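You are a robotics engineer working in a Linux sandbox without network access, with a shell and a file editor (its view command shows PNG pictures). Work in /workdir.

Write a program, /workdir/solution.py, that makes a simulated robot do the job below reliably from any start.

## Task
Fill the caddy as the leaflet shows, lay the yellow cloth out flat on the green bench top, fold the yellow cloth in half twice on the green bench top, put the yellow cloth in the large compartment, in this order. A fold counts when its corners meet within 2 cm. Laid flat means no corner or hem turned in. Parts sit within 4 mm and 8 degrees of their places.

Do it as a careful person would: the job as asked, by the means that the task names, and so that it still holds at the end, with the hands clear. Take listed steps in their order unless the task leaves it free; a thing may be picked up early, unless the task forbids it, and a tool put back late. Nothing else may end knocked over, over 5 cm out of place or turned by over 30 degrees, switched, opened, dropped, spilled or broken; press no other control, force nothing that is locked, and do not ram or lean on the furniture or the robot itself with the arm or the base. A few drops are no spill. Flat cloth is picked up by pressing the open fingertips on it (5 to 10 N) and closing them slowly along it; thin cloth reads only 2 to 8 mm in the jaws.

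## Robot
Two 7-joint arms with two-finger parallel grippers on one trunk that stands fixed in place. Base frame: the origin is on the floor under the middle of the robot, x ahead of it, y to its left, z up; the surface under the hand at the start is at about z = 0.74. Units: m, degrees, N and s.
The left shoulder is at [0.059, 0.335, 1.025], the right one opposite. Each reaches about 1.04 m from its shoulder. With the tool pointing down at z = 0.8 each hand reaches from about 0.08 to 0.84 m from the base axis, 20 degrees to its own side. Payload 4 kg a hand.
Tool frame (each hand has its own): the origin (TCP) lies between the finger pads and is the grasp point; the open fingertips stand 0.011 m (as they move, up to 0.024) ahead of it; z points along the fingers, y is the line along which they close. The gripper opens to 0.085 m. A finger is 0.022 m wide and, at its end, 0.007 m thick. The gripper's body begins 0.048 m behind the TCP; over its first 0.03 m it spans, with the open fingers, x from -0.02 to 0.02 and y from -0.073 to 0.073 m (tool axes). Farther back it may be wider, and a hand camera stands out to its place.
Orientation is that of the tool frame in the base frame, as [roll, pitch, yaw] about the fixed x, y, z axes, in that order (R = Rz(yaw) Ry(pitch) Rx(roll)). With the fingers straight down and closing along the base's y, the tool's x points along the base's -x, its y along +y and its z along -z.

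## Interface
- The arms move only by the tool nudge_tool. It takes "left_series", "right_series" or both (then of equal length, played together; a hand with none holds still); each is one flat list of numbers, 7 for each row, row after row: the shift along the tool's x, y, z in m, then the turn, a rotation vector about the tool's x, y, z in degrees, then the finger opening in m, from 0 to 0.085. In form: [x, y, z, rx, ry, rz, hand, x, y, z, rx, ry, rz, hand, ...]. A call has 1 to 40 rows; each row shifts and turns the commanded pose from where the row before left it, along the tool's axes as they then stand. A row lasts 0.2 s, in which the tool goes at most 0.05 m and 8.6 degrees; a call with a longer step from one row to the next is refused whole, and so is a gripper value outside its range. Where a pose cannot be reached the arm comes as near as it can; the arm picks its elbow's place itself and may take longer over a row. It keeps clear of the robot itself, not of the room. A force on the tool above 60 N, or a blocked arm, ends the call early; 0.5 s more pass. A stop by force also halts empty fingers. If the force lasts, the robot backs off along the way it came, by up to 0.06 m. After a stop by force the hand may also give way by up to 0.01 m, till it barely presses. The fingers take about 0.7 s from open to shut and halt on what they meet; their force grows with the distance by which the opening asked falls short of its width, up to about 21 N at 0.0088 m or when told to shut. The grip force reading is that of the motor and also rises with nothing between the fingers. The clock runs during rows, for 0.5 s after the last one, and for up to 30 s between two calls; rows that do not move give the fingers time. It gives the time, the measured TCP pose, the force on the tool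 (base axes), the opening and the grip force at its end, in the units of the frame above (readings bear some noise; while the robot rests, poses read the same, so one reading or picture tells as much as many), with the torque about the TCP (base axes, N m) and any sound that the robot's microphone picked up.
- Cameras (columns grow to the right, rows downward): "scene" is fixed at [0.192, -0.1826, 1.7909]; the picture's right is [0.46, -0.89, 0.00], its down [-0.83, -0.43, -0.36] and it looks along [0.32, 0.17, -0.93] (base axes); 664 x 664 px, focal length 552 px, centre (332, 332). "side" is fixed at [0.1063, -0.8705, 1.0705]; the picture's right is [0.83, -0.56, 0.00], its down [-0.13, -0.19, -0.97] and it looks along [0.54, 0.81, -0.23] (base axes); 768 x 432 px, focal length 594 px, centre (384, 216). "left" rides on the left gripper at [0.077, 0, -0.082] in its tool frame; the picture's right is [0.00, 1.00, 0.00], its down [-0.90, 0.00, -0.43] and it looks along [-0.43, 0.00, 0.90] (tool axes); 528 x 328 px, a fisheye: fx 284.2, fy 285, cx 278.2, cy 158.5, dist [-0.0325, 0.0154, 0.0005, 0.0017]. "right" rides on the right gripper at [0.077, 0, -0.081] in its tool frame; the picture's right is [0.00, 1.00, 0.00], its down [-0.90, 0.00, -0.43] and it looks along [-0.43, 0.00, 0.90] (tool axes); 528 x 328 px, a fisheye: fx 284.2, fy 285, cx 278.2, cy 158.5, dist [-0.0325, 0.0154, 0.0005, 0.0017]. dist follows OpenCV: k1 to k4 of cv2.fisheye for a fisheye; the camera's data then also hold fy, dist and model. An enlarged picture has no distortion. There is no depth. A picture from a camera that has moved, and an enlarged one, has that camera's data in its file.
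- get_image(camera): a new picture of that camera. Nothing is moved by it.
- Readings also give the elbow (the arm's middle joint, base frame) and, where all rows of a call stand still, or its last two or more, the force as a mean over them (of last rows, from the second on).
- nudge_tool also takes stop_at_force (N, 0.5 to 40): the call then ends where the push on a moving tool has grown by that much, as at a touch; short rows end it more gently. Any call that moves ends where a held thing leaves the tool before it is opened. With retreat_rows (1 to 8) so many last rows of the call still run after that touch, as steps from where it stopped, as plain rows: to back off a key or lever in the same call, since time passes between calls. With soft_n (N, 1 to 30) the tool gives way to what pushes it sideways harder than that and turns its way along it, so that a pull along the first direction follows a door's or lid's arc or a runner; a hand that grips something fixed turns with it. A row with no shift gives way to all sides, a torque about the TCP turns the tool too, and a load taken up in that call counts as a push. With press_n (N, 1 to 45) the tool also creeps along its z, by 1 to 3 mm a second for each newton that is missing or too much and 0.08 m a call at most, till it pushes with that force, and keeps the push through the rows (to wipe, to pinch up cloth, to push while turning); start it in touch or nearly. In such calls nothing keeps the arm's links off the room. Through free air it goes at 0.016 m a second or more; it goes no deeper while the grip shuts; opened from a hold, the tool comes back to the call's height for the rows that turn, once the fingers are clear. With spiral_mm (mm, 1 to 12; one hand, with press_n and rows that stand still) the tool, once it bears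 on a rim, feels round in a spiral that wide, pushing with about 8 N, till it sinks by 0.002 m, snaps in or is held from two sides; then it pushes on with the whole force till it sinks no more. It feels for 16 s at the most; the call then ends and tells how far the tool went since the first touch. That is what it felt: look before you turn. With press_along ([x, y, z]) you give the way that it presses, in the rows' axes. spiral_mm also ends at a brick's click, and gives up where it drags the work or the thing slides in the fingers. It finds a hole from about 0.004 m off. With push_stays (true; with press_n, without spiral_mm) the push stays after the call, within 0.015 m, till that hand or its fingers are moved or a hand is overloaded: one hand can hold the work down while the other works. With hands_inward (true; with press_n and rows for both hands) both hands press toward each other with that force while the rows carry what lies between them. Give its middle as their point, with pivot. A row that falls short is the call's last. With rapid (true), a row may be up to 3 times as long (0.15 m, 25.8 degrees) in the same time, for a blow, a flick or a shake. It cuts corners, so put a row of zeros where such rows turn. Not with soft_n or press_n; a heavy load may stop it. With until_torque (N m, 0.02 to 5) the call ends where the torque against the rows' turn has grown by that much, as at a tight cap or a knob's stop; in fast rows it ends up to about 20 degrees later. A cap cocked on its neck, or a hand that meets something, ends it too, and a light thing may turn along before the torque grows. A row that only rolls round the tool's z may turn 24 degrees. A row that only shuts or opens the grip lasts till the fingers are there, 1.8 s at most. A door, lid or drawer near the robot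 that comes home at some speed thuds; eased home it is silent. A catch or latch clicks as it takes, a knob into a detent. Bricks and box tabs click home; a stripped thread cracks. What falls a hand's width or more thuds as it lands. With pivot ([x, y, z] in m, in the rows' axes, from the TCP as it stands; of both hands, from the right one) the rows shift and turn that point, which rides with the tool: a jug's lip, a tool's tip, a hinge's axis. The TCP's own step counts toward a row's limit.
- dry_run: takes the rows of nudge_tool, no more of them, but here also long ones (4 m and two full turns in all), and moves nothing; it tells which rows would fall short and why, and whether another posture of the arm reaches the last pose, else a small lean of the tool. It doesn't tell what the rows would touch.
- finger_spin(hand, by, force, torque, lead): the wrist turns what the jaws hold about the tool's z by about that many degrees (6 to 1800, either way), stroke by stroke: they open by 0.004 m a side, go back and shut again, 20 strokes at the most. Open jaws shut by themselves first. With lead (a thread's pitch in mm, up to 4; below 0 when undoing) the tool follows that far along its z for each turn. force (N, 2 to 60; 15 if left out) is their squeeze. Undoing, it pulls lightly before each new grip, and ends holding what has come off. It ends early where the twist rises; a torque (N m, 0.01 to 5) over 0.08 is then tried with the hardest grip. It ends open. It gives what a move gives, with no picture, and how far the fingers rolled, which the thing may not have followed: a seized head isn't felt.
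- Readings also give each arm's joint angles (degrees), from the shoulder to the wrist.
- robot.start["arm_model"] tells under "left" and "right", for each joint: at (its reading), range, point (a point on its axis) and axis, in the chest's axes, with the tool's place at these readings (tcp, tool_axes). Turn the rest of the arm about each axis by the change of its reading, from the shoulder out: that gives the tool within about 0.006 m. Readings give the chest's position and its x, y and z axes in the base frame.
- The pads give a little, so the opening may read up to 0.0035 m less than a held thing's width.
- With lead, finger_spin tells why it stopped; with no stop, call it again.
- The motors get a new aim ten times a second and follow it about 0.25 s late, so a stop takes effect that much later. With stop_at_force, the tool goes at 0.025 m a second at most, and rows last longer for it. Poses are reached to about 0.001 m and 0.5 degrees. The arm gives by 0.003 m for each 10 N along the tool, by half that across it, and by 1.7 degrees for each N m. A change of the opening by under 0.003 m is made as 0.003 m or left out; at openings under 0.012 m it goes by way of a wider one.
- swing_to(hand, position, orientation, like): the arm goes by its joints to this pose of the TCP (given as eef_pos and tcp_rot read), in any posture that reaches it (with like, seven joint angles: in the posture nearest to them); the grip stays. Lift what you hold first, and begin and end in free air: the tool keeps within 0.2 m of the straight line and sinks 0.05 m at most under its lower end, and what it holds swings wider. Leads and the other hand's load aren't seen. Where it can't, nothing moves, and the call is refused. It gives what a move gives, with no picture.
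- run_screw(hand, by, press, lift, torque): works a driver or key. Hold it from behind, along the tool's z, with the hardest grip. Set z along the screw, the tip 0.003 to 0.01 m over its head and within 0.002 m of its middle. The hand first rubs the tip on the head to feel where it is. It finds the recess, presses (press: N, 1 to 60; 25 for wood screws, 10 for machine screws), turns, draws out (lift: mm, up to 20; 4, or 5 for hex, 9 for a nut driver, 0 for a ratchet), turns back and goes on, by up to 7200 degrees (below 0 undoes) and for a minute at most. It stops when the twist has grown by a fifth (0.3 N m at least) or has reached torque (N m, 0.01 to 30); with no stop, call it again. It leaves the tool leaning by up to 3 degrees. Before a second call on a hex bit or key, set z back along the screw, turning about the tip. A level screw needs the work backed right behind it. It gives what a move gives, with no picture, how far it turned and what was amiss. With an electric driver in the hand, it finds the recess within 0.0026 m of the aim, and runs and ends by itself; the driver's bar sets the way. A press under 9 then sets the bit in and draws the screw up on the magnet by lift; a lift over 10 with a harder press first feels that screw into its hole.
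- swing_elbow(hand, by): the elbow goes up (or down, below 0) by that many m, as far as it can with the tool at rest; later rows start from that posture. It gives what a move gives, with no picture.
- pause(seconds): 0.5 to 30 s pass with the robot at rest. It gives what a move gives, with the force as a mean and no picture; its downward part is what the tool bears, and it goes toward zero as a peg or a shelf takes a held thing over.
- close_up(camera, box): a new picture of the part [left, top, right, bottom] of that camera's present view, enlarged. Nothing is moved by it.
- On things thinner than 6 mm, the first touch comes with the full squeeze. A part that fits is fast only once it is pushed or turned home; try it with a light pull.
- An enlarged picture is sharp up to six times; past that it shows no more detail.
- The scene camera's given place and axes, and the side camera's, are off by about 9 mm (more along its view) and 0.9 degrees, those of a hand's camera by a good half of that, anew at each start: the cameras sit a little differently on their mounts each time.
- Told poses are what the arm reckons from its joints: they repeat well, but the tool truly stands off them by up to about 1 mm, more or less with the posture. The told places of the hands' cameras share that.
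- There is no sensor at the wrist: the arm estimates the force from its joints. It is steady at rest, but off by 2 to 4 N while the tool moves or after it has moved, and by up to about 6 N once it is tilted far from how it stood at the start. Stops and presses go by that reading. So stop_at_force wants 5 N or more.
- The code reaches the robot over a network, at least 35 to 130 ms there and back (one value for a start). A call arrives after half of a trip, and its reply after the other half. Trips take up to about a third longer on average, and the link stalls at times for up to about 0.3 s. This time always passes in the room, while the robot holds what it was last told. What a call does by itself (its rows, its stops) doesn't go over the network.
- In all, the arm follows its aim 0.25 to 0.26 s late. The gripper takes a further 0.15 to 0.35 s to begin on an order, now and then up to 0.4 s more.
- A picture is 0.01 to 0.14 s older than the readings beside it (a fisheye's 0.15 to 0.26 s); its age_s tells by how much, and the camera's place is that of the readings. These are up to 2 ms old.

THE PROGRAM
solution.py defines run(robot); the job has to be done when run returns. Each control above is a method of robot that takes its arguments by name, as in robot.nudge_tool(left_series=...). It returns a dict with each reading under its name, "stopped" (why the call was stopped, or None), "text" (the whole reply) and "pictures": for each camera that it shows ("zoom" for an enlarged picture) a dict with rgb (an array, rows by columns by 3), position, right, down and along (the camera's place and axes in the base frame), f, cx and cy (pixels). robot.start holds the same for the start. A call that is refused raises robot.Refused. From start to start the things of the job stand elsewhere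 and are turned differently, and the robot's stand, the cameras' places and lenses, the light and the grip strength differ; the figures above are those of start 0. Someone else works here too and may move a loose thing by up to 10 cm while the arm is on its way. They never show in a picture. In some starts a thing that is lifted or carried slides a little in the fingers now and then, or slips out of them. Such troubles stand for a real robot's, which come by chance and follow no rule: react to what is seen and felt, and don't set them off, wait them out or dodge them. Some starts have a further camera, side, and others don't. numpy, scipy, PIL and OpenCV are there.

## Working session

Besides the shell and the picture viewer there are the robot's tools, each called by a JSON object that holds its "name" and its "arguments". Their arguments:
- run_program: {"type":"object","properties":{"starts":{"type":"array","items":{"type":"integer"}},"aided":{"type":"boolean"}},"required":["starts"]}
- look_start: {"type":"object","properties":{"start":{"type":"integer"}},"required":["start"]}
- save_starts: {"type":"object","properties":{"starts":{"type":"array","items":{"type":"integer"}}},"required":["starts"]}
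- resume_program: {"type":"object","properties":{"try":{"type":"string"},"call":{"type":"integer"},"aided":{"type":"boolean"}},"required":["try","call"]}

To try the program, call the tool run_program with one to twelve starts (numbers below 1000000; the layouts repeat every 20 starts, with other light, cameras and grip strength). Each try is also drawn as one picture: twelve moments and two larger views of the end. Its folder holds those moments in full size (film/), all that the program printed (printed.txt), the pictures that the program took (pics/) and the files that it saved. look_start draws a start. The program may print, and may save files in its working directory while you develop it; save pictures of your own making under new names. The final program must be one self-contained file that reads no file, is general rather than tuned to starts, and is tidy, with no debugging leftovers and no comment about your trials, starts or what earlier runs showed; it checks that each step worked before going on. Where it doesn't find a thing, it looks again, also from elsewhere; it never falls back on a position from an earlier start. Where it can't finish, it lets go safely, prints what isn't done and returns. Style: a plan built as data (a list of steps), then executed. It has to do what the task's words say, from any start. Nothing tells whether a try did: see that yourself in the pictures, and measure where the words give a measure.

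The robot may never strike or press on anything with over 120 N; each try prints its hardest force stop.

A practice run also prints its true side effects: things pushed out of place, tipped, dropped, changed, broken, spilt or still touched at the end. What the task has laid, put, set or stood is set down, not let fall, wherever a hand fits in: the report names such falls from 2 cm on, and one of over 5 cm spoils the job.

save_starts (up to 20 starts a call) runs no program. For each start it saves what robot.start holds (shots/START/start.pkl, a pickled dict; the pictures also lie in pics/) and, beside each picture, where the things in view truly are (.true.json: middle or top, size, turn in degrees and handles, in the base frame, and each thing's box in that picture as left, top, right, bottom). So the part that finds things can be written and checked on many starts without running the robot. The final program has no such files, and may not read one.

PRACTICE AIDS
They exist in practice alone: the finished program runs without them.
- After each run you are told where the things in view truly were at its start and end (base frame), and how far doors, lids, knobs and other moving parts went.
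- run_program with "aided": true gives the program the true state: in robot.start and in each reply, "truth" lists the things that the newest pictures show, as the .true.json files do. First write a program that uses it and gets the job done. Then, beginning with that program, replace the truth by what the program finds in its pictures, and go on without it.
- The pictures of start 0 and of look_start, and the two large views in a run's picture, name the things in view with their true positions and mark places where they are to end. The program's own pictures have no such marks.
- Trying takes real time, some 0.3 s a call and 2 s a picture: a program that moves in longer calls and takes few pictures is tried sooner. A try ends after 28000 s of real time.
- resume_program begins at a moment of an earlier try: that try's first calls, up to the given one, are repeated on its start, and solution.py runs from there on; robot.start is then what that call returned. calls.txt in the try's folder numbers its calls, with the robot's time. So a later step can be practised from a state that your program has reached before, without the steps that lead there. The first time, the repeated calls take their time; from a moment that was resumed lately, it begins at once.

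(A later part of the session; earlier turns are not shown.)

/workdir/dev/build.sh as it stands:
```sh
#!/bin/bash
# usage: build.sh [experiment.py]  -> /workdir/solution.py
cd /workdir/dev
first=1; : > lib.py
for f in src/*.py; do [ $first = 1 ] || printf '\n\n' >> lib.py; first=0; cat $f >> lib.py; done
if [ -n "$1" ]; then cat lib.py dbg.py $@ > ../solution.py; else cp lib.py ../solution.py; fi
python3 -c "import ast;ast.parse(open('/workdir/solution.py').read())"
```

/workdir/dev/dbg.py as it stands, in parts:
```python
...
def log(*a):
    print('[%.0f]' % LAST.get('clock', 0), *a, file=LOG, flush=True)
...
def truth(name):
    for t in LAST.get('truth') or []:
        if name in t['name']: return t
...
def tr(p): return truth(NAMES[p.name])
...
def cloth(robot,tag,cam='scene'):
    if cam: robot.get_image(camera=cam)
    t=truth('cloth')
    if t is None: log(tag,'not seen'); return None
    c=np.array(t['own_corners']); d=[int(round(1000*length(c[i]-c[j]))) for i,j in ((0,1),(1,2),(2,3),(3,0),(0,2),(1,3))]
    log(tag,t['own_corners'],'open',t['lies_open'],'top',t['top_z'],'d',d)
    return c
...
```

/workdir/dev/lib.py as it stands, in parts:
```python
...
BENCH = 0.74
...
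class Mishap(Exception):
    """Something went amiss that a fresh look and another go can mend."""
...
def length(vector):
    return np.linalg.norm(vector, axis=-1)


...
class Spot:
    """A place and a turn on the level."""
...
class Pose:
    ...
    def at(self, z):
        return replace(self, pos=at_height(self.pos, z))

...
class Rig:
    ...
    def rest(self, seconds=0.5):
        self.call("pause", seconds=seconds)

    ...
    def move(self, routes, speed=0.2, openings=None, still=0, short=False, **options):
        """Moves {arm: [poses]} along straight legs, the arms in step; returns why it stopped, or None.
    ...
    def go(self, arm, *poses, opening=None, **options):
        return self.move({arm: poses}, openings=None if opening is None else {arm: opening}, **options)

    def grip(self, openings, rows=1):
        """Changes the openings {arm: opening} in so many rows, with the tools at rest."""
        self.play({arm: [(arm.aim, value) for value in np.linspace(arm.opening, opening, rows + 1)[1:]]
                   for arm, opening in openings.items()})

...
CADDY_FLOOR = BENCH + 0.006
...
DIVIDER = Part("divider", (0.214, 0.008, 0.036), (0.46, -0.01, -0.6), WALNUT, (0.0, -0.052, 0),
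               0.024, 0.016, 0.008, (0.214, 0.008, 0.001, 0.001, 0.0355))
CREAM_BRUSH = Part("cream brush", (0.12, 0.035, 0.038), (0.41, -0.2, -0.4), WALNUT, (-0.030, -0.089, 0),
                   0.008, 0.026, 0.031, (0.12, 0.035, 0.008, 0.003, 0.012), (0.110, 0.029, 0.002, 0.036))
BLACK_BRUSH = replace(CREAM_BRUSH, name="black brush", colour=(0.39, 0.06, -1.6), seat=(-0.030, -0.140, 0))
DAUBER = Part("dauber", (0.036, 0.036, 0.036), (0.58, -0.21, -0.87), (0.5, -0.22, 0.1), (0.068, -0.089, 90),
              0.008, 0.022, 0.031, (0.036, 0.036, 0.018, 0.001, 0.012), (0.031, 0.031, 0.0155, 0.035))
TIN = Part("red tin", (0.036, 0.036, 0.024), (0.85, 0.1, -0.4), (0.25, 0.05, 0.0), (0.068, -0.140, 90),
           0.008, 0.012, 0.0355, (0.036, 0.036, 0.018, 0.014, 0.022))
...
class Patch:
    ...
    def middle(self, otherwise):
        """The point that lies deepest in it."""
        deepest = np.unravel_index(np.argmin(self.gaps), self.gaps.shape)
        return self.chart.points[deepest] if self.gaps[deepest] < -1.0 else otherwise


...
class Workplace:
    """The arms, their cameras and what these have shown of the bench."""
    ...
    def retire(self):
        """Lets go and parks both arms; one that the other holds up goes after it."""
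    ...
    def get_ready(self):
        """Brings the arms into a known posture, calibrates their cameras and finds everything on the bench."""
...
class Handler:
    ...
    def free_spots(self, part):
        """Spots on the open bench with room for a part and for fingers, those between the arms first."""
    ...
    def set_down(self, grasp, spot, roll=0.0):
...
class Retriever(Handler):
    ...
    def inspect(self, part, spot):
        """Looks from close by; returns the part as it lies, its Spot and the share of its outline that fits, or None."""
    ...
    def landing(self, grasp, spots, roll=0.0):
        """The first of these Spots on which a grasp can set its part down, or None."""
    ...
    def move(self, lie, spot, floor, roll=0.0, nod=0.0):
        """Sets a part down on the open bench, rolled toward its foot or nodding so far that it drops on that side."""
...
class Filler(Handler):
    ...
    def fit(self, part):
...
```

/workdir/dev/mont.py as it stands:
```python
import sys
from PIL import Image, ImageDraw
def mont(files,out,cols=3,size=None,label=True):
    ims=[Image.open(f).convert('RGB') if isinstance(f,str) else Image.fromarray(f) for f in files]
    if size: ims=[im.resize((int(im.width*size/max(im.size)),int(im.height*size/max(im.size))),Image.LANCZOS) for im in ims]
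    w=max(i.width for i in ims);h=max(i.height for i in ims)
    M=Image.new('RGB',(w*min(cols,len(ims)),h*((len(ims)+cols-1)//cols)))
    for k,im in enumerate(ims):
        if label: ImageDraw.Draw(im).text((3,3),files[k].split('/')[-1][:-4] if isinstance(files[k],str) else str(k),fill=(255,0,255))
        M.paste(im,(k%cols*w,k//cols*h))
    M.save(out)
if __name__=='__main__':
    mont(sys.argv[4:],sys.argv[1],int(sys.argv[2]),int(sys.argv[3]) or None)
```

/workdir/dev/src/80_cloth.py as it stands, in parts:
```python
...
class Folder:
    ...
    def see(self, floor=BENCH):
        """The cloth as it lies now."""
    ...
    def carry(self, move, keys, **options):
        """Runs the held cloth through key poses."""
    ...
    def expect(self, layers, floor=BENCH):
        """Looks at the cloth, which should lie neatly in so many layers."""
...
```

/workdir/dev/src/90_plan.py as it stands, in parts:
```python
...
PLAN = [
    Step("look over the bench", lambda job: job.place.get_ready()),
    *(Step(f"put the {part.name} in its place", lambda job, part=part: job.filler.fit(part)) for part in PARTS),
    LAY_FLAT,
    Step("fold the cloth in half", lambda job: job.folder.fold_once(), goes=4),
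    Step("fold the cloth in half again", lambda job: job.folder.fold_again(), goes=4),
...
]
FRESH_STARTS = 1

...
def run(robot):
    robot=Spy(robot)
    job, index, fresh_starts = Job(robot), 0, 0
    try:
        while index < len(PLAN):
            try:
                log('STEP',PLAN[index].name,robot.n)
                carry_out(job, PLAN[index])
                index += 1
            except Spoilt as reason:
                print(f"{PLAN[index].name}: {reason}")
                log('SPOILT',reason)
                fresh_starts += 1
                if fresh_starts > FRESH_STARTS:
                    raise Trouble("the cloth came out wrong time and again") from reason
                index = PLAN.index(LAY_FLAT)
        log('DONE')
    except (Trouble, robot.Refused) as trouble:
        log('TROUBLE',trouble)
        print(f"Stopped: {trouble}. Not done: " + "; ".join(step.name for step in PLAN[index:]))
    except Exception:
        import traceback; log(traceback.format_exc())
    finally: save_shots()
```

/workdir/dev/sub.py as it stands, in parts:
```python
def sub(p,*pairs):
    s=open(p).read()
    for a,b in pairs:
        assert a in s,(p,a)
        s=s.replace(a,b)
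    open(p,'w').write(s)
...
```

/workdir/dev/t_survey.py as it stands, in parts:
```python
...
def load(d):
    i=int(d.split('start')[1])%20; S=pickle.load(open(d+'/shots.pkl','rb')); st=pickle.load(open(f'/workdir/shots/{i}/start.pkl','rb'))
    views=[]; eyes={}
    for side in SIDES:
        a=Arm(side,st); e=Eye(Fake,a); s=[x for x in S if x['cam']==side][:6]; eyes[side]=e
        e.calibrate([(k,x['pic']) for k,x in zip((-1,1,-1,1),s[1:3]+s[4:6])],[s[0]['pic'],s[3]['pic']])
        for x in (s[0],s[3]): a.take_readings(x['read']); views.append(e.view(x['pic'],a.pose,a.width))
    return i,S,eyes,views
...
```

```bash
cd /workdir/dev; cat src/80_cloth.py
```

```text
# ---------------------------------------------------------------- spreading, folding and stowing the cloth

TRAIL = Lay(0.36, 0.2, face=-1, course=(
    (0.418, 0, 0.378, 65, 90), (0.202, 0, 0.18, 40, 67), (0.018, 0, 0.01, 0, 20),
    (0.012, 0.021, 0.01, 0, 20), (0.005, -0.021, 0.01, 0, 20), (0, 0, 0.01, 0, 20)))
FETCH = Lay(0.26, 0.2, face=-1, hoist=True, course=((0.32, 0, 0.31, 65, 90), (0.15, 0, 0.13, 40, 67), (0, 0, 0.01, 0, 20)))
SPREAD = Lay(0.275, CLOTH_SIDE, face=-1, course=(
    (0.355, 0, 0.292, 65, 90), (0.275, 0, 0.255, 58, 86), (0.143, 0, 0.138, 40, 63), (0.03, 0, 0.008, 0, 12),
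    (0.02, 0.035, 0.008, 0, 12), (0.008, -0.035, 0.008, 0, 12), (0, 0, 0.008, 0, 12)))
FIRST_FOLD = Lay(0.135, CLOTH_SIDE, hoist=True, course=(
    (0.235, 0, 0.153, 65, 90), (0.135, 0, 0.115, 58, 86), (0.062, 0, 0.068, 40, 76), (0, 0, 0.013, 0, 38)))
STOW = Lay(0.18, 0.21, course=((0.3, 0, 0.06, 0, 35), (0.2, 0, 0.06, 0, 35), (0.1, 0, 0.045, 0, 30), (0, 0, 0.019, 0, 13)))
CORNER_GAP = CLOTH_SIDE - np.sqrt(2) * NIP_DEPTH
# For cloth in so many layers: the least and the most that its outline measures when it lies neatly.
NEAT = {1: ((0.284, 0.284), (0.306, 0.306)), 2: ((0.284, 0.141), (0.307, 0.156)), 4: ((0.143, 0.143), (0.1605, 0.158))}


def second_fold(edge):
    """The Lay that draws the doubled strip in over the bench's end, this far back, which combs its corners out."""
    return Lay(0.138, CLOTH_SIDE / 2, hoist=True, course=(
        (edge + 0.04, 0, 0.158, 65, 90), (edge + 0.04, 0, 0.07, 65, 90), (edge - 0.03, 0, 0.055, 55, 85),
        (edge - 0.14, 0, 0.03, 10, 45), (0, 0, 0.016, 0, 38)))


class Spoilt(Exception):
    """The cloth has to be laid out anew."""


class Folder:
    """Spreads the cloth, folds it and puts it into the caddy."""

    GOES = 60

    def __init__(self, place):
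        self.place, self.rig, self.bench = place, place.rig, place.bench
        self.planner = Planner(place)
        self.dice = np.random.default_rng(0)
        self.home = self.find_home()
        self.where = Spot(self.bench.cloth.middle(self.home), 90.0)
        self.sheet, self.layers = None, 0
        self.last = None                # the Move by which it was laid
        self.closed = None              # the way from its middle to the side or corner that its folds have closed

    def find_home(self):
        """The middle of the roomiest place on the bench that is handy for both arms."""
        grid = block(np.arange(0.35, 0.7, 0.01), np.arange(-0.2, 0.4, 0.01), [0.0])[:, :2]
        room = np.minimum(self.planner.room(grid), self.bench.inset(grid))
        return grid[np.argmin(length(grid - (0.5, 0.05)) + 3 * np.maximum(0.22 - room, 0))]

    # ---- looking

    def see(self, floor=BENCH):
        """The cloth as it lies now."""
        for shift in ((0.0, 0.0), (-0.06, 0.03), None):
            self.sheet = self.look(floor)
            if self.sheet is not None:
                note(self,self.sheet)
                return self.sheet
            if shift is not None:
                self.place.survey(shift)
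                self.where = replace(self.where, xy=self.bench.cloth.middle(self.home))
        raise Trouble("the cloth is not in sight")

    def look(self, floor):
        """The cloth, if it is about where it was, from as many views as it takes to see all its outline."""
        arm = self.rig.left if self.where.xy[1] > -0.05 else self.rig.right
        heading = min((self.where.yaw + 90, self.where.yaw - 90), key=lambda h: abs(wrap(h - arm.aim.heading)))
        views, target = [], self.where.xy
        for _ in range(4):
            views.append(self.place.look_at(arm, at_height(target, BENCH), 0.46, heading, None))
            sheet = self.outline(views, floor, 0.45, 0.002)
            if sheet is None:
                return None
            pixels = views[-1].project(at_height(sheet.line, floor))
            box = np.clip([pixels.min(0) - 16, pixels.max(0) + 16], 0, views[-1].rgb.shape[1::-1])
            views[-1:] = [self.place.eyes[arm].look(box.ravel()), views[-1]]
            self.where = sheet.spot
            if not len(sheet.unseen):
                break
            target = (sheet.spot.xy + sheet.unseen.mean(0)) / 2
        return self.outline(views, floor, 0.26, 0.001)

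    def outline(self, views, floor, reach, cell):
        chart = Chart(views, floor + 0.003, self.where.xy, reach, cell)
        lines = chart.outlines(is_yellow(chart))
        return Sheet(chart, lines[0]) if lines and area(lines[0]) > 0.004 else None

    def has_moved(self, sheet, arms):
        """Whether the hands' cameras show the cloth anywhere else than where it was seen."""
        chart = Chart([self.place.eyes[arm].look(None) for arm in arms], BENCH + 0.003, self.where.xy, 0.3, 0.002)
        gaps = sheet.patch.gap(chart.points)
        astray = (is_green(chart) & (gaps < -0.007)) | (is_yellow(chart) & (gaps > 0.03))
        log('  astray',int(astray.sum()*4))
        return astray.sum() * chart.cell ** 2 > 0.0006

    # ---- handling

    def come_over(self, holds, opening):
        """Brings the hands over their Nips."""
        for arm in set(self.place.arms) - {hold.arm for hold in holds}:
            self.place.park(arm)
        sheet, self.sheet = self.sheet, None
        for hold in sorted(holds, key=lambda hold: length(hold.arm.aim.pos[:2] - self.where.xy)):
            self.place.reach(hold.arm, hold.on_bench(0.06, opening), opening=opening, speed=0.24, still=2)
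        if self.layers and self.has_moved(sheet, [hold.arm for hold in holds]):
            raise Mishap("it is not where it was")

    def stroke(self, holds, openings):
        """Presses the fingertips down and runs them through these openings."""
        self.rig.move({hold.arm: [hold.on_bench(0.006, openings[0])] for hold in holds}, speed=0.15)
        asked = [openings[0]] * 3 + list(openings) + [openings[-1]] * 2
        reached = [openings[0]] * 5 + list(openings)
        self.rig.play({hold.arm: [(hold.on_bench(0.006, now), next_) for now, next_ in zip(reached, asked)]
                       for hold in holds}, press_n=holds[0].nip.press)

    @staticmethod
    def holding(move):
        return all(hold.nip.wad[0] < hold.arm.width < hold.nip.wad[1] for hold in move.holds)

    def run(self, *keys, **options):
        """Runs the hands through key poses; returns why they stopped, or None."""
        return self.rig.move({arm: [poses[arm] for poses in keys] for arm in keys[0]}, short=True, **options)

    def shake_off(self, poses, **options):
        """Takes the hands to poses, also where cloth leaves the fingers on the way."""
        for _ in range(3):
            if not let_slip(self.run(poses, **options)):
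                break

    def carry(self, move, keys, **options):
        """Runs the held cloth through key poses."""
        stopped = self.run(*keys, **options)
        if not self.holding(move):
            raise Mishap("it slipped out of the fingers")
        if stopped or any(length(arm.pose.pos - pose.pos) > 0.02 for arm, pose in keys[-1].items()):
            log('STOPPED',stopped,[round(length(arm.pose.pos-pose.pos),3) for arm,pose in keys[-1].items()])
            raise Mishap("the hands did not get through with it")

    def take(self, move):
        """Pinches the cloth up and lifts it a little."""
        span = move.holds[0].nip.span
        self.come_over(move.holds, span)
        if not self.planner.feasible(move, {hold.arm: hold.arm.joints for hold in move.holds}):
            raise Mishap("the arms stand awkwardly")
        self.stroke(move.holds, np.linspace(span, 0.0, int(span / 0.0065) + 2))
        w=[h.arm.width for h in move.holds]
        self.rig.play({hold.arm: [(hold.arm.aim.shifted(0.001 * min(row, 6) * UP), 0.0) for row in range(1, 9)]
                       for hold in move.holds})
        v=[h.arm.width for h in move.holds]
        if self.holding(move):
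            self.run(move.over_nips(0.05), speed=0.1)
        log('  lifted',w,v,[h.arm.width for h in move.holds])
        if not self.holding(move):
            self.let_go(move)
            raise Mishap("the fingers did not get hold of it")

    def let_go(self, move):
        """Lets go of the cloth where it was taken up."""
        self.shake_off(move.over_nips(0.012), speed=0.1)
        self.rig.grip({hold.arm: 0.03 for hold in move.holds}, 3)
        self.shake_off(move.over_nips(0.1))

    def put_back(self, move):
        """Brings what the hands still hold back to where it was taken up."""
        self.last = None
        self.shake_off({hold.arm: hold.arm.aim.at(max(hold.arm.aim.pos[2], BENCH + 0.09)) for hold in move.holds})
        self.shake_off(move.approach()[0])
        self.let_go(move)

    def tauten(self, move, gap):
        """Draws the hands apart till the cloth is taut, to this gap at most; returns the Move with the gap reached."""
        stopped = self.run(replace(move, gap=gap).poses(move.lay.course[0]), speed=0.03, stop_at_force=6)
        tips = [hold.arm.pose.pos + fingertip(0.0) * hold.arm.pose.axes[:, 2] for hold in move.holds]
        log('  taut',bool(stopped),round(move.gap,3),round(length(tips[0]-tips[1]),3))
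        return replace(move, gap=min(length(tips[0] - tips[1]) - 0.004 * bool(stopped), gap))

    def release(self, move):
        """Opens the leaning fingers so that the lower one stays where it is, and draws them away."""
        lay = move.lay
        rise = 0.55 * toward(lay.course[-1][-1])[1]
        steps = list(zip((0, 0, 0.008, 0.016, 0.024), (0.008, 0.016, 0.024, 0.024, 0.024)))
        self.rig.play({hold.arm: [(hold.arm.aim.shifted(rise * now * UP), asked) for now, asked in steps]
                       for hold in move.holds})
        for stage in lay.parting:
            self.shake_off(move.poses(stage, 0.024), speed=0.1)
        self.where = Spot(move.lane.place([lay.hang / 2 - 0.01, 0.0]), move.lane.yaw + 90 * (lay.width > lay.hang))
        self.last = move

    def perform(self, move, gap=0.0):
        """Takes the cloth up, draws it out to a gap, lays it along its lane and lets go of it."""
        log('move',[(h.arm.side,h.facing,h.pitch,h.nip.point.round(3).tolist()) for h in move.holds],round(move.gap,3),move.lane.xy,round(move.lane.yaw),'face',move.lay.face)
        MOVES.append((len(SHOTS),[(h.nip.point,h.nip.inward) for h in move.holds],move.lane.xy,move.lane.yaw))
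        self.take(move)
        try:
            self.carry(move, [*move.approach(), move.poses(move.lay.course[0])], speed=0.15, still=2)
            drawn = self.tauten(move, gap) if gap > move.gap + 0.002 else move
            self.carry(drawn, [drawn.poses(stage) for stage in move.lay.course[1:]], speed=0.1, still=1)
            log('  laid',[h.arm.width for h in move.holds],*[h.arm.force.round() for h in move.holds])
        except Mishap:
            self.put_back(move)
            raise
        self.release(drawn)

    # ---- spreading

    @staticmethod
    def pairs(sheet):
        """Pairs of Nips worth lifting the cloth by: (worth, left Nip, right Nip, gap to draw them out to)."""
        for one, other in itertools.permutations(sheet.corners, 2):
            chord = one.tip - other.tip
            body = unit(-across(chord))
            if (sheet.line.mean(0) - one.tip) @ body > 0 and 0.17 < length(chord) < CLOTH_SIDE + 0.008:
                square = min(one.inward @ unit(body - unit(chord)), other.inward @ unit(body + unit(chord)))
                worth = one.trust * other.trust * np.exp(square - 1)
                yield worth, Nip.at_corner(one, -45), Nip.at_corner(other, 45), CORNER_GAP + 0.003
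        for corner, way in itertools.product(sheet.corners, (1, -1)):
            run = min(sheet.straight(corner, way) - 0.02, 0.25)
            if run > 0.16:
                nips = (Nip.at_corner(corner, -45 * way), Nip.at_hem(*sheet.hem_point(corner, way, run)))
                yield (0.12 * corner.trust * run / CLOTH_SIDE, *nips[::way], 0.0)

    def hang_out(self, sheet):
        """Lifts the cloth by two promising places and lays it out again; tells whether there are any."""
        options = [(worth * weight * self.dice.uniform(0.75, 1.0), face, *rest) for worth, *rest in self.pairs(sheet)
                   for face, weight in ((-1, 1.0), (1, 0.3 if sheet.cover > 0.8 else 0.65)) if worth > 0.04]
        for worth, face, left, right, gap in sorted(options, key=lambda option: -option[0])[:10]:
            span = min(length(left.point - right.point), CORNER_GAP)
            move = self.planner.move_home((left, right), span, replace(SPREAD, face=face), self.home)
            if move is not None:
                log('pair',round(worth,2),'hem' if gap==0 else '')
                self.perform(move, gap)
                return True
            log('  no move for',round(worth,2),face)
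        return False

    def toss(self, sheet):
        """Lifts the cloth by one of its likeliest corners and trails it over the bench."""
        corners = sorted(sheet.corners, key=lambda corner: corner.angle - 100 * corner.trust + self.dice.uniform(0, 30))
        for corner, face in itertools.product(corners, (-1, 1)):
            move = self.planner.move_home((Nip.at_corner(corner),), 0.0, replace(TRAIL, face=face), self.home)
            if move is not None:
                log('toss',round(corner.angle),round(corner.trust,2))
                return self.perform(move)
        self.fetch(sheet)

    def fetch(self, sheet):
        """Lifts the cloth wherever a hand can, on the bench or in the large compartment, and trails it over the bench."""
        points = sheet.chart.points[::10, ::10].reshape(-1, 2)
        inside = self.bench.compartment_room(points)
        ease = np.minimum(np.maximum(inside, self.planner.room(points)) - 0.04, -sheet.patch.gap(points))
        for k in np.argsort(-ease * self.dice.uniform(0.5, 1.0, len(ease)))[:min(12, np.sum(ease > 0.005))]:
            floor = CADDY_FLOOR - BENCH if inside[k] > 0 else 0.0
            nip = Nip(points[k], toward(self.dice.uniform(0, 360)), span=0.06, still=0.0, floor=floor)
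            move = self.planner.move_home((nip,), 0.0, FETCH, self.home)
            if move is not None:
                log('fetch')
                return self.perform(move)
        raise Trouble("no hand can take the cloth up")

    def wipe(self, lacks):
        """Strokes the cloth out toward one or two Lacks, which flattens ridges and what is turned up there."""
        nips = [Nip(lack.point + min(0.058 + lack.depth, 0.082) * lack.inward, lack.inward, span=0.084, roll=-2, press=7)
                for lack in lacks]
        for choice in [nips] + [[nip] for nip in nips]:
            for crew in self.planner.crews(choice)[:1]:
                holds = [hold for hold, _ in crew]
                log('wipe',[(h.arm.side,h.pitch,h.nip.point.round(3).tolist()) for h in holds])
                MOVES.append((len(SHOTS),[(h.nip.point,h.nip.inward) for h in holds],holds[0].nip.point,0))
                self.come_over(holds, 0.0)
                self.stroke(holds, np.linspace(0.0, 0.084, 11))
                self.shake_off({hold.arm: hold.on_bench(0.06, 0.084) for hold in holds})
                return True
        return False

    def spread(self):
        covers, shortfall, self.layers = [], np.inf, 0
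        for go in range(self.GOES):
            try:
                sheet = self.see()
                lacks = [lack for lack in sheet.lacks((CLOTH_SIDE, CLOTH_SIDE)) if lack.depth > min(0.007 + 0.0001 * go, 0.01)]
                if not lacks:
                    return
                before, shortfall = shortfall, sum(lack.depth - 0.004 for lack in lacks)
                if sheet.cover > 0.86 and lacks[0].depth < 0.04 and shortfall < 0.8 * before and self.wipe(lacks[:2]):
                    continue
                covers, shortfall = covers + [sheet.cover], np.inf
                stuck = len(covers) > 2 and max(covers[-2:]) < min(covers[-3] + 0.05, 0.75)
                if stuck or sheet.cover < 0.33 or not self.hang_out(sheet):
                    covers = []
                    self.toss(sheet)
            except Mishap as mishap:
                print(f"cloth: {mishap}")
                log('MISHAP',mishap)
                self.place.retire()
        raise Trouble("the cloth does not come to lie flat")

    # ---- folding

    def expect(self, layers, floor=BENCH):
        """Looks at the cloth, which should lie neatly in so many layers."""
        sheet = self.sheet if self.sheet is not None else self.see(floor)
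        least, most = NEAT[layers]
        lack = sheet.lacks(CLOTH_SIDE * np.array({1: (1, 1), 2: (1, 0.5), 4: (0.5, 0.5)}[layers]))[0].depth
        fill = area(sheet.line) / sheet.size.prod()
        log('expect',layers,(sheet.size*1000).round(),'lack',round(lack*1000),'fill %.3f'%fill)
        if np.any(sheet.size < least) or np.any(sheet.size > most) or lack > 0.012 or fill < 0.93:
            raise Spoilt("it does not lie as it should")
        self.layers = layers
        return sheet

    def fold_once(self):
        """Pinches the flat cloth up along its middle with both hands and lays it down doubled."""
        spot, gap, options = self.expect(1).spot, CLOTH_SIDE - 0.037, []
        for trail in (toward(spot.yaw + turn) for turn in (0, 90, 180, 270)):
            nips = [Nip.at_crease(spot.xy + side * gap / 2 * across(trail), trail, (0.0009, 0.0048)) for side in (1, -1)]
            move = self.planner.move_home(nips, gap * 1.023, FIRST_FOLD, self.home)
            if move is not None:
                curled_below = self.last is not None and trail @ toward(self.last.lane.yaw) > -0.5
                options.append((sum(abs(hold.pitch) for hold in move.holds) + abs(wrap(move.lane.yaw - bearing(trail))) / 10
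                                + 15 * curled_below + self.dice.uniform(0, 5), move))
        if not options:
            raise Spoilt("the hands cannot reach its middle")
        move = min(options, key=lambda option: option[0])[1]
        log('fold 1 along last trail',self.last and round(move.holds[0].nip.inward@toward(self.last.lane.yaw),1))
        self.perform(move)
        self.closed = -toward(move.lane.yaw)
        self.expect(2)

    def combing_lanes(self, holds):
        """Lanes that run in from the bench's left end, with room for the folded cloth and for towing it off."""
        end, lanes = self.bench.left_end(), []
        for edge, aside in itertools.product(np.arange(0.26, 0.6, 0.04), np.arange(-0.26, 0.2, 0.03)):
            lane = replace(end, xy=end.place([-edge, aside]))
            swept = lane.place(block(np.linspace(-0.06, edge - 0.11, 8), (-0.075, 0.075), [0.0]))
            room = min(self.planner.room(swept).min(), self.bench.inset(swept).min())
            crowded = max(0.06 - room, 0) + max(0.2 - self.bench.caddy.gap(lane.xy, CADDY_SIZE), 0) / 4
            if room > 0.015 and holds[0].arm is self.rig.left:
                turn = abs(wrap(lane.yaw - bearing(holds[0].nip.inward)))
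                cost = length(lane.xy - (0.45, 0.12)) + 4 * crowded + turn / 1000 + self.dice.uniform(0, 0.02)
                lanes.append((cost, second_fold(edge), lane))
        return sorted(lanes, key=lambda lane: lane[0])[:16]

    def fold_again(self):
        """Pinches the doubled cloth up at its middle with one hand and lays it down doubled again."""
        spot = self.expect(2).spot
        for trail in sorted((toward(spot.yaw + turn) for turn in (0, 180)), key=lambda way: -way[1]):
            move = self.planner.move((Nip.at_crease(spot.xy, trail, (0.0015, 0.0065)),), 0.0, self.combing_lanes)
            if move is not None:
                log('fold 2')
                self.perform(move)
                self.closed = toward(move.lane.yaw + np.copysign(135, cross2(trail, self.closed)))
                self.expect(4)
                return
        raise Spoilt("the hand cannot reach its middle")

    # ---- stowing

    def towing_lanes(self, holds):
        """Lanes along the large compartment's diagonals to which the cloth can be towed."""
        caddy, start, lanes = self.bench.caddy, holds[0].nip.point, []
        middle = caddy.place(COMPARTMENT[0])
        for turn, skew in itertools.product((45, 135, 225, 315), (0, 7, -7, 14, -14)):
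            yaw = caddy.yaw + turn + skew
            lane = Spot(middle - 0.08 * toward(yaw), yaw)
            head = lane.place(STOW.course[0][:2])
            path = np.vstack([np.linspace(start, head, 10), np.linspace(head, middle, 5)])
            room = min(self.bench.leaflet.gap(path).min() - 0.04, self.bench.inset(path).min())
            bend = abs(wrap(bearing(start - head) - yaw))
            if room > 0.02 and bend < 100:
                lanes.append((bend / 200 + abs(skew) / 80 + 6 * max(0.1 - room, 0), STOW, lane))
        return lanes

    def stow(self):
        """Takes the folded cloth by its closed corner and tows it over the wall into the large compartment."""
        sheet = self.expect(4)
        self.place.sight_caddy()
        inward = min((toward(sheet.spot.yaw + turn) for turn in (45, 135, 225, 315)), key=lambda way: way @ self.closed)
        tip = sheet.spot.place(np.sign(sheet.spot.local(sheet.spot.xy - inward)) * sheet.size / 2)
        tip += inward * np.min((sheet.line - tip) @ inward)
        nip = Nip(tip + 0.03 * inward, inward, span=0.041, wad=(0.0009, 0.012), press=9)
        move = self.planner.move((nip,), 0.0, self.towing_lanes, Tow)
        if move is None:
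            raise Spoilt("no hand can tow it to the caddy")
        self.perform(move)
        if self.bench.compartment_room(self.expect(4, CADDY_FLOOR).line).min() < -0.004:
            raise Spoilt("it does not lie within the compartment")
```

```bash
cd /workdir; cat runs/118*/log.txt | tail -40; ls runs/118*; cat dev/lastn.sh; cat dev/summ.py
```

```text
[491] STEP fold the cloth in half again 0
[496] SEE 0 cover 0.52 size [301. 150.] lacks [144, 144, 144, 42]  | open 0.5 top 0.751 d 3 292 10 295 294 293
[496] expect 2 [301. 150.] lack 0 fill 0.981
[496] fold 2
[496] move [('left', 1, 0, [0.44, 0.017])] 0.0 [0.4875 0.129 ] 90 face 1
[501]   astray 0
[515]   lifted [0.0047] [0.0047] [0.0047]
[529]   laid [0.0043] [-1.  0. -0.]
[544] SEE 1 cover 0.27 size [155. 155.] lacks [207, 153, 151, 144]  | open 0.27 top 0.757 d 12 6 4 13 10 9
[544] expect 4 [155. 155.] lack 3 fill 0.948
[544] STEP put the cloth in the large compartment 18
[544] expect 4 [155. 155.] lack 3 fill 0.948
[555] caddy ([0.8, -1.3], -0.13)
[555] move [('right', 1, 0, [0.538, 0.138])] 0.0 [ 0.6979 -0.3967] 491 face 1
[560]   astray 0
[569]   lifted [0.0051] [0.0047] [0.0031]
[581]   laid [0.0031] [-1.  2.  5.]
[591] SEE 2 cover 0.27 size [158. 158.] lacks [204, 151, 148, 142]  | open 0.26 top 0.761 d 9 7 2 9 9 9
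[591] expect 4 [158. 158.] lack 1 fill 0.917
[591] FINAL z [13, 16, 9, 7] d 9 7 2 9 9 9 open 0.26 top 0.761 call 36
[591] Traceback (most recent call last):
  File "solution.py", line 2581, in run
    try: f(robot)
         ~^^^^^^^
  File "solution.py", line 2602, in run
    log('STEP',step.name,robot.n); carry_out(job,step)
                                   ~~~~~~~~~^^^^^^^^^^
  File "solution.py", line 2455, in carry_out
    return step.act(job)
           ~~~~~~~~^^^^^
  File "solution.py", line 2446, in <lambda>
    Step("put the cloth in the large compartment", lambda job: job.folder.stow(), goes=6),
                                                               ~~~~~~~~~~~~~~~^^
  File "solution.py", line 2411, in stow
    if self.bench.compartment_room(self.expect(4, CADDY_FLOOR).line).min() < -0.004:
                                   ~~~~~~~~~~~^^^^^^^^^^^^^^^^
  File "solution.py", line 2333, in expect
    raise Spoilt("it does not lie as it should")
<run_path>.Spoilt: it does not lie as it should

calls.txt
changes.pkl
film
film.png
log.txt
pics
printed.txt
sheets.pkl
shots.pkl
solution.py
#!/bin/bash
# lastn.sh N pattern cols size: logs of the newest N runs and a montage of their own pictures matching pattern
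cd /workdir/dev; python3 - "$@" <<'PY'
import sys,glob,pickle,os,re
from mont import mont
n=int(sys.argv[1]); pat=sys.argv[2] if len(sys.argv)>2 else ''; ims=[]
if os.path.exists('/workdir/my/a.png'): os.remove('/workdir/my/a.png')
for d in sorted(glob.glob('/workdir/runs/*'))[-n:]:
    print('==',d[14:]); print(''.join(l[:230].rstrip()+'\n' for l in open(d+'/log.txt') if not re.search(os.environ.get('SKIP','^$'),l)),end='')
    if pat and os.path.exists(d+'/shots.pkl'): ims+=[s['pic']['rgb'] for s in pickle.load(open(d+'/shots.pkl','rb')) if re.search(pat,s['cam'])]
if ims: mont(ims[-int(os.environ.get('NMAX',24)):],'/workdir/my/a.png',int(sys.argv[3]),int(sys.argv[4]))
PY
"""summ.py pattern : one compact block per run"""
import sys,glob,re
for d in sorted(sum([glob.glob('/workdir/runs/'+a) for a in sys.argv[1].split(',')],[])):
    out=[]; t=0
    try: L=open(d+'/log.txt').read().splitlines()
    except Exception as e: print(d,e); continue
    for l in L:
        m=re.match(r'\[(\d+)\] +(.*)',l)
        if not m: out.append('\n   !'+l[-150:]) if 'Error' in l else None; continue
        t,x=int(m[1]),m[2]
        if x.startswith('STEP'):
            k={'lay the':'\n  LAY','fold the cloth in half again':'\n  F2','fold the':'\n  F1','put the cloth':'\n  STOW'}
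            n=next((v for a,v in k.items() if x[5:].startswith(a)),None)
            if n: out.append(f'{n}@{x.split()[-1]}/{t}s')
        elif x.startswith('SEE '):
            m=re.match(r'SEE (\d+) cover (\S+) size \[ *(\d+)\. +(\d+)\. *\] lacks \[(\d+).*open (\S+) top (\S+) d (.*)',x)
            if not m: out.append(x[:60]); continue
            c=float(m[2]); D=list(map(int,m[8].split())); top=0 if m[7]=='None' else round((float(m[7])-.74)*1000)
            cur=[o for o in out if o.startswith('\n  ')][-1][3:5]
            if cur=='LA': out.append(f'[{m[1]}: {c}'+(f' lack{m[5]} min{min(D[:4])}/{min(D[4:])} h{top}' if c>0.9 else '')+']')
            elif cur=='F1': out.append(f'[{m[1]}: {m[3]}x{m[4]} gaps{sorted(D)[:2]} h{top}]')
            else: out.append(f'[{m[1]}: {m[3]}x{m[4]} max{max(D)} {D} h{top}]')
        elif x.startswith('lifted'): out.append('w'+'/'.join(str(round(float(v)*1000,1)) for v in re.findall(r'[\d.e-]+',x.split('] [')[-1])))
        elif x.startswith('fold'): out.append('trail'+x.split()[-1])
        elif re.match('toss|pair|wipe|fetch',x): out.append(x.split()[0]+('-hem' if 'hem' in x else ''))
        elif x.startswith('move') and x.endswith('face 1') and [o for o in out if o.startswith('\n  ')][-1][3:5]=='LA': out.append('same')
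        elif x.startswith('SEATED'): pass
        elif re.match('MISHAP|SPOILT|TROUBLE|STOPPED|LOST|DONE|unreach|!|REC|FINAL',x): out.append('<'+x[:int(sys.argv[2]) if len(sys.argv)>2 else 70]+'>')
    print('==',d.split('/')[-1],f'{t}s',' '.join(out))
```

View /workdir/my/a.png

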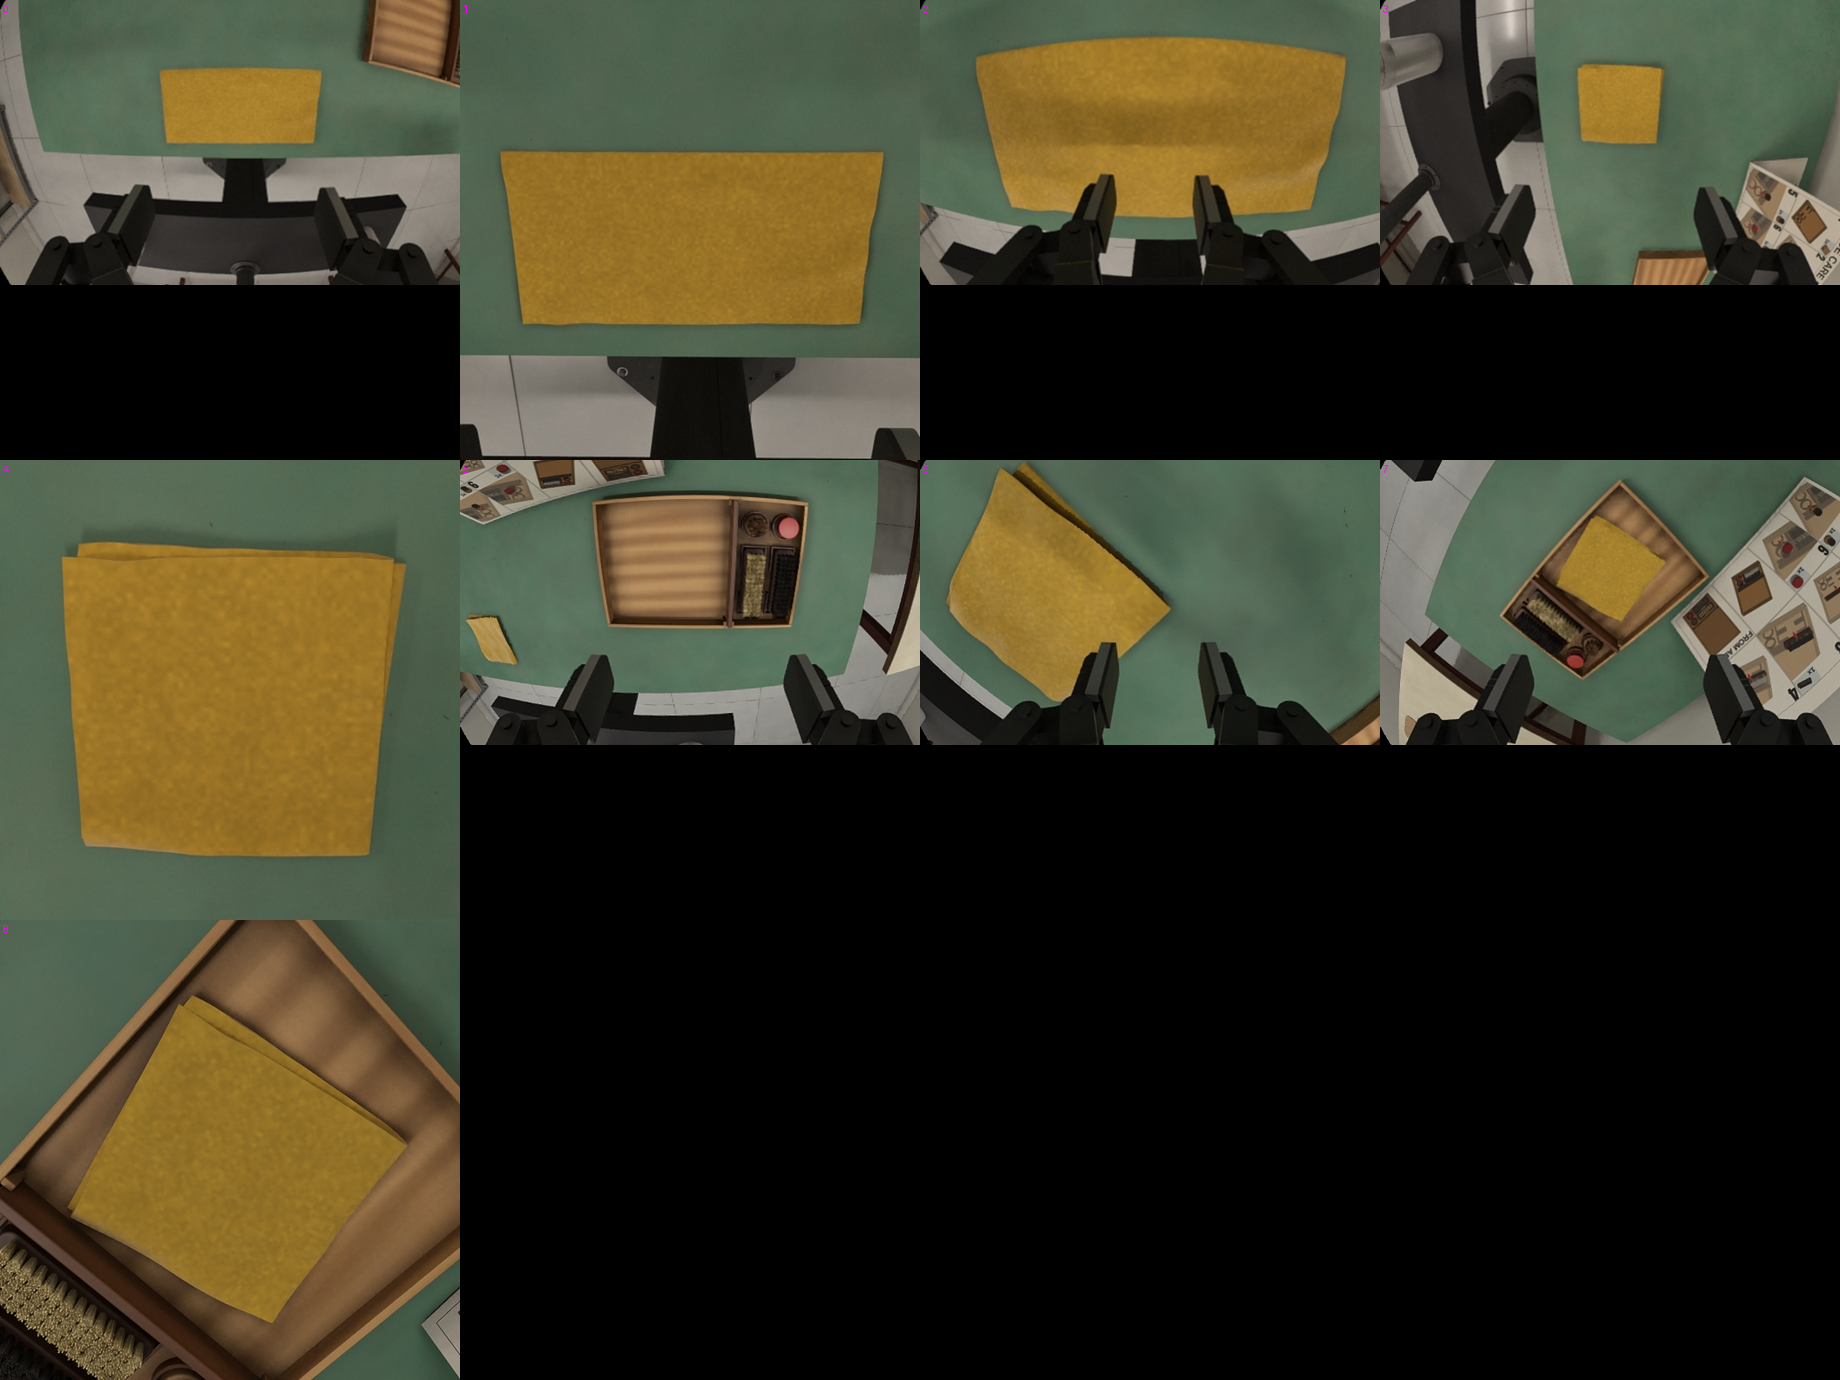

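```bash
cd /workdir/dev; cat sub.py; python3 - <<'E'
from sub import sub
sub('src/80_cloth.py',
('''    def expect(self, layers, floor=BENCH):
        """Looks at the cloth, which should lie neatly in so many layers."""
        sheet = self.sheet if self.sheet is not None else self.see(floor)
''','''    def expect(self, layers, floor=BENCH, shear=0.0):
        """Looks at the cloth, which should lie neatly in so many layers, but for a share of `shear`."""
        sheet = self.sheet if self.sheet is not None else self.see(floor)
'''),
("np.any(sheet.size > most) or lack > 0.012 or fill < 0.93:","np.any(sheet.size * (1 - shear) > most) or lack > 0.012 or fill < 0.93 - shear:"),
("self.expect(4, CADDY_FLOOR).line","self.expect(4, CADDY_FLOOR, 0.04).line"))
sub('src/90_plan.py',
("lambda job: job.place.get_ready()),","lambda job: job.place.get_ready(), goes=2),"),
("FRESH_STARTS = 1","FRESH_STARTS = 3"),
('''        print(f"Stopped: {trouble}. Not done: " + "; ".join(step.name for step in PLAN[index:]))
''','''        print(f"Stopped: {trouble}. Not done: " + "; ".join(step.name for step in PLAN[index:]))
        job.place.retire()
'''))
E
cat > e32.py <<'E'
def layout_of(robot):
    import json,glob
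    c=np.array(robot.start['left_eef_pos']+robot.start['right_eef_pos'])
    t=truth('wooden caddy')['centre']
    best=[]
    for i in range(20):
        tt=[x for f in glob.glob('/workdir/shots/%d/**/*scene*.true.json'%i,recursive=True) for x in (lambda j: j if isinstance(j,list) else j.get('things',j))(json.load(open(f))) if 'wooden caddy' in x['name']]
        best.append(length(np.array(tt[0]['centre'])-t))
    return int(np.argmin(best))
SCEN={0:(CREAM_BRUSH,'side'),1:(BLACK_BRUSH,'over'),2:(DAUBER,'side'),3:(DAUBER,'over'),4:(TIN,'side'),5:(TIN,'over'),6:(DIVIDER,'side'),7:(DIVIDER,'caddy'),
      8:(DAUBER,'caddy'),9:(BLACK_BRUSH,'pockets'),10:(CREAM_BRUSH,'cloth'),11:(TIN,'pockets')}
@exp
def run(robot):
    k=layout_of(robot); part,how=SCEN[k%12]; log('SCEN',k,part.name,how)
    place=Workplace(robot); place.get_ready(); rig=place.rig; bench=place.bench
    class F(Filler):
        done=False
        def pick(self,grasp,spot):
            g=super().pick(grasp,spot)
            if self.done: return g
            r=self.retriever; arm=g.arm
            if how in('side','over'):
                self.done=True
                roll,goal=next((a,w) for a in (65,-65,55,-55) if (w:=r.landing(g,self.free_spots(part),a)) is not None)
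                self.set_down(g,goal,roll)
                if how=='over':
                    lie,spot,_=r.inspect(part,goal)
                    r.move(lie,spot,BENCH,roll=-60)
            else:
                xy={'caddy':bench.caddy.place([0.03,0.12 if part is DIVIDER else 0.08]),'pockets':bench.caddy.place([0.02,-0.115]),'cloth':bench.cloth.middle(None)}[how]
                ways=[(w,a) for a in (30,-30,0) for w,_,_ in g.ways(Spot(xy,bench.caddy.yaw+20),60,(a,))]
                if not ways: return g
                self.done=True
                w,a=ways[0]; self.carry(g,w,a); rig.grip({arm:0.07}); rig.rest(1.0)
            rig.go(arm,arm.aim.at(0.87)); robot.get_image(camera='scene'); log('REC DROPPED',tr(part))
            raise Mishap('dropped on purpose')
    f=F(place)
    try: f.fit(part); log('DONE')
    except Trouble as t: log('TROUBLE',t)
    robot.get_image(camera='scene'); log('REC END',tr(part))
E
ls ../shots/0 ../shots/0/*; head -c 600 ../shots/0/pics/*scene.true.json; ./build.sh e32.py
```

```text
def sub(p,*pairs):
    s=open(p).read()
    for a,b in pairs:
        assert a in s,(p,a)
        s=s.replace(a,b)
    open(p,'w').write(s)
def between(p,a,b,new):
    s=open(p).read(); i=s.index(a); j=s.index(b,i+1) if b else len(s)
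    open(p,'w').write(s[:i]+new+s[j:])
../shots/0/start.pkl

../shots/0:
pics
start.pkl

../shots/0/pics:
000_left.json
000_left.png
000_left.true.json
000_right.json
000_right.png
000_right.true.json
000_scene.json
000_scene.png
000_scene.true.json
000_side.json
000_side.png
000_side.true.json
{"time_s": 0.0, "things": [{"name": "wooden caddy", "centre": [0.602, -0.34, 0.755], "size": [0.228, 0.344, 0.03], "yaw": 97.0, "tilt": 0, "foot_top_z": [0.74, 0.77], "box": [420, 281, 579, 487]}, {"name": "divider", "centre": [0.385, 0.171, 0.758], "size": [0.214, 0.008, 0.036], "yaw": -89.0, "tilt": 0, "foot_top_z": [0.74, 0.776], "box": [167, 332, 267, 386]}, {"name": "cream shoe brush", "centre": [0.63, -0.097, 0.759], "size": [0.12, 0.035, 0.038], "yaw": 122.0, "tilt": 0, "foot_top_z": [0.74, 0.778], "box": [364, 300, 425, 326]}, {"name": "black shoe brush", "centre": [0.472, 0.231, 0.759
```

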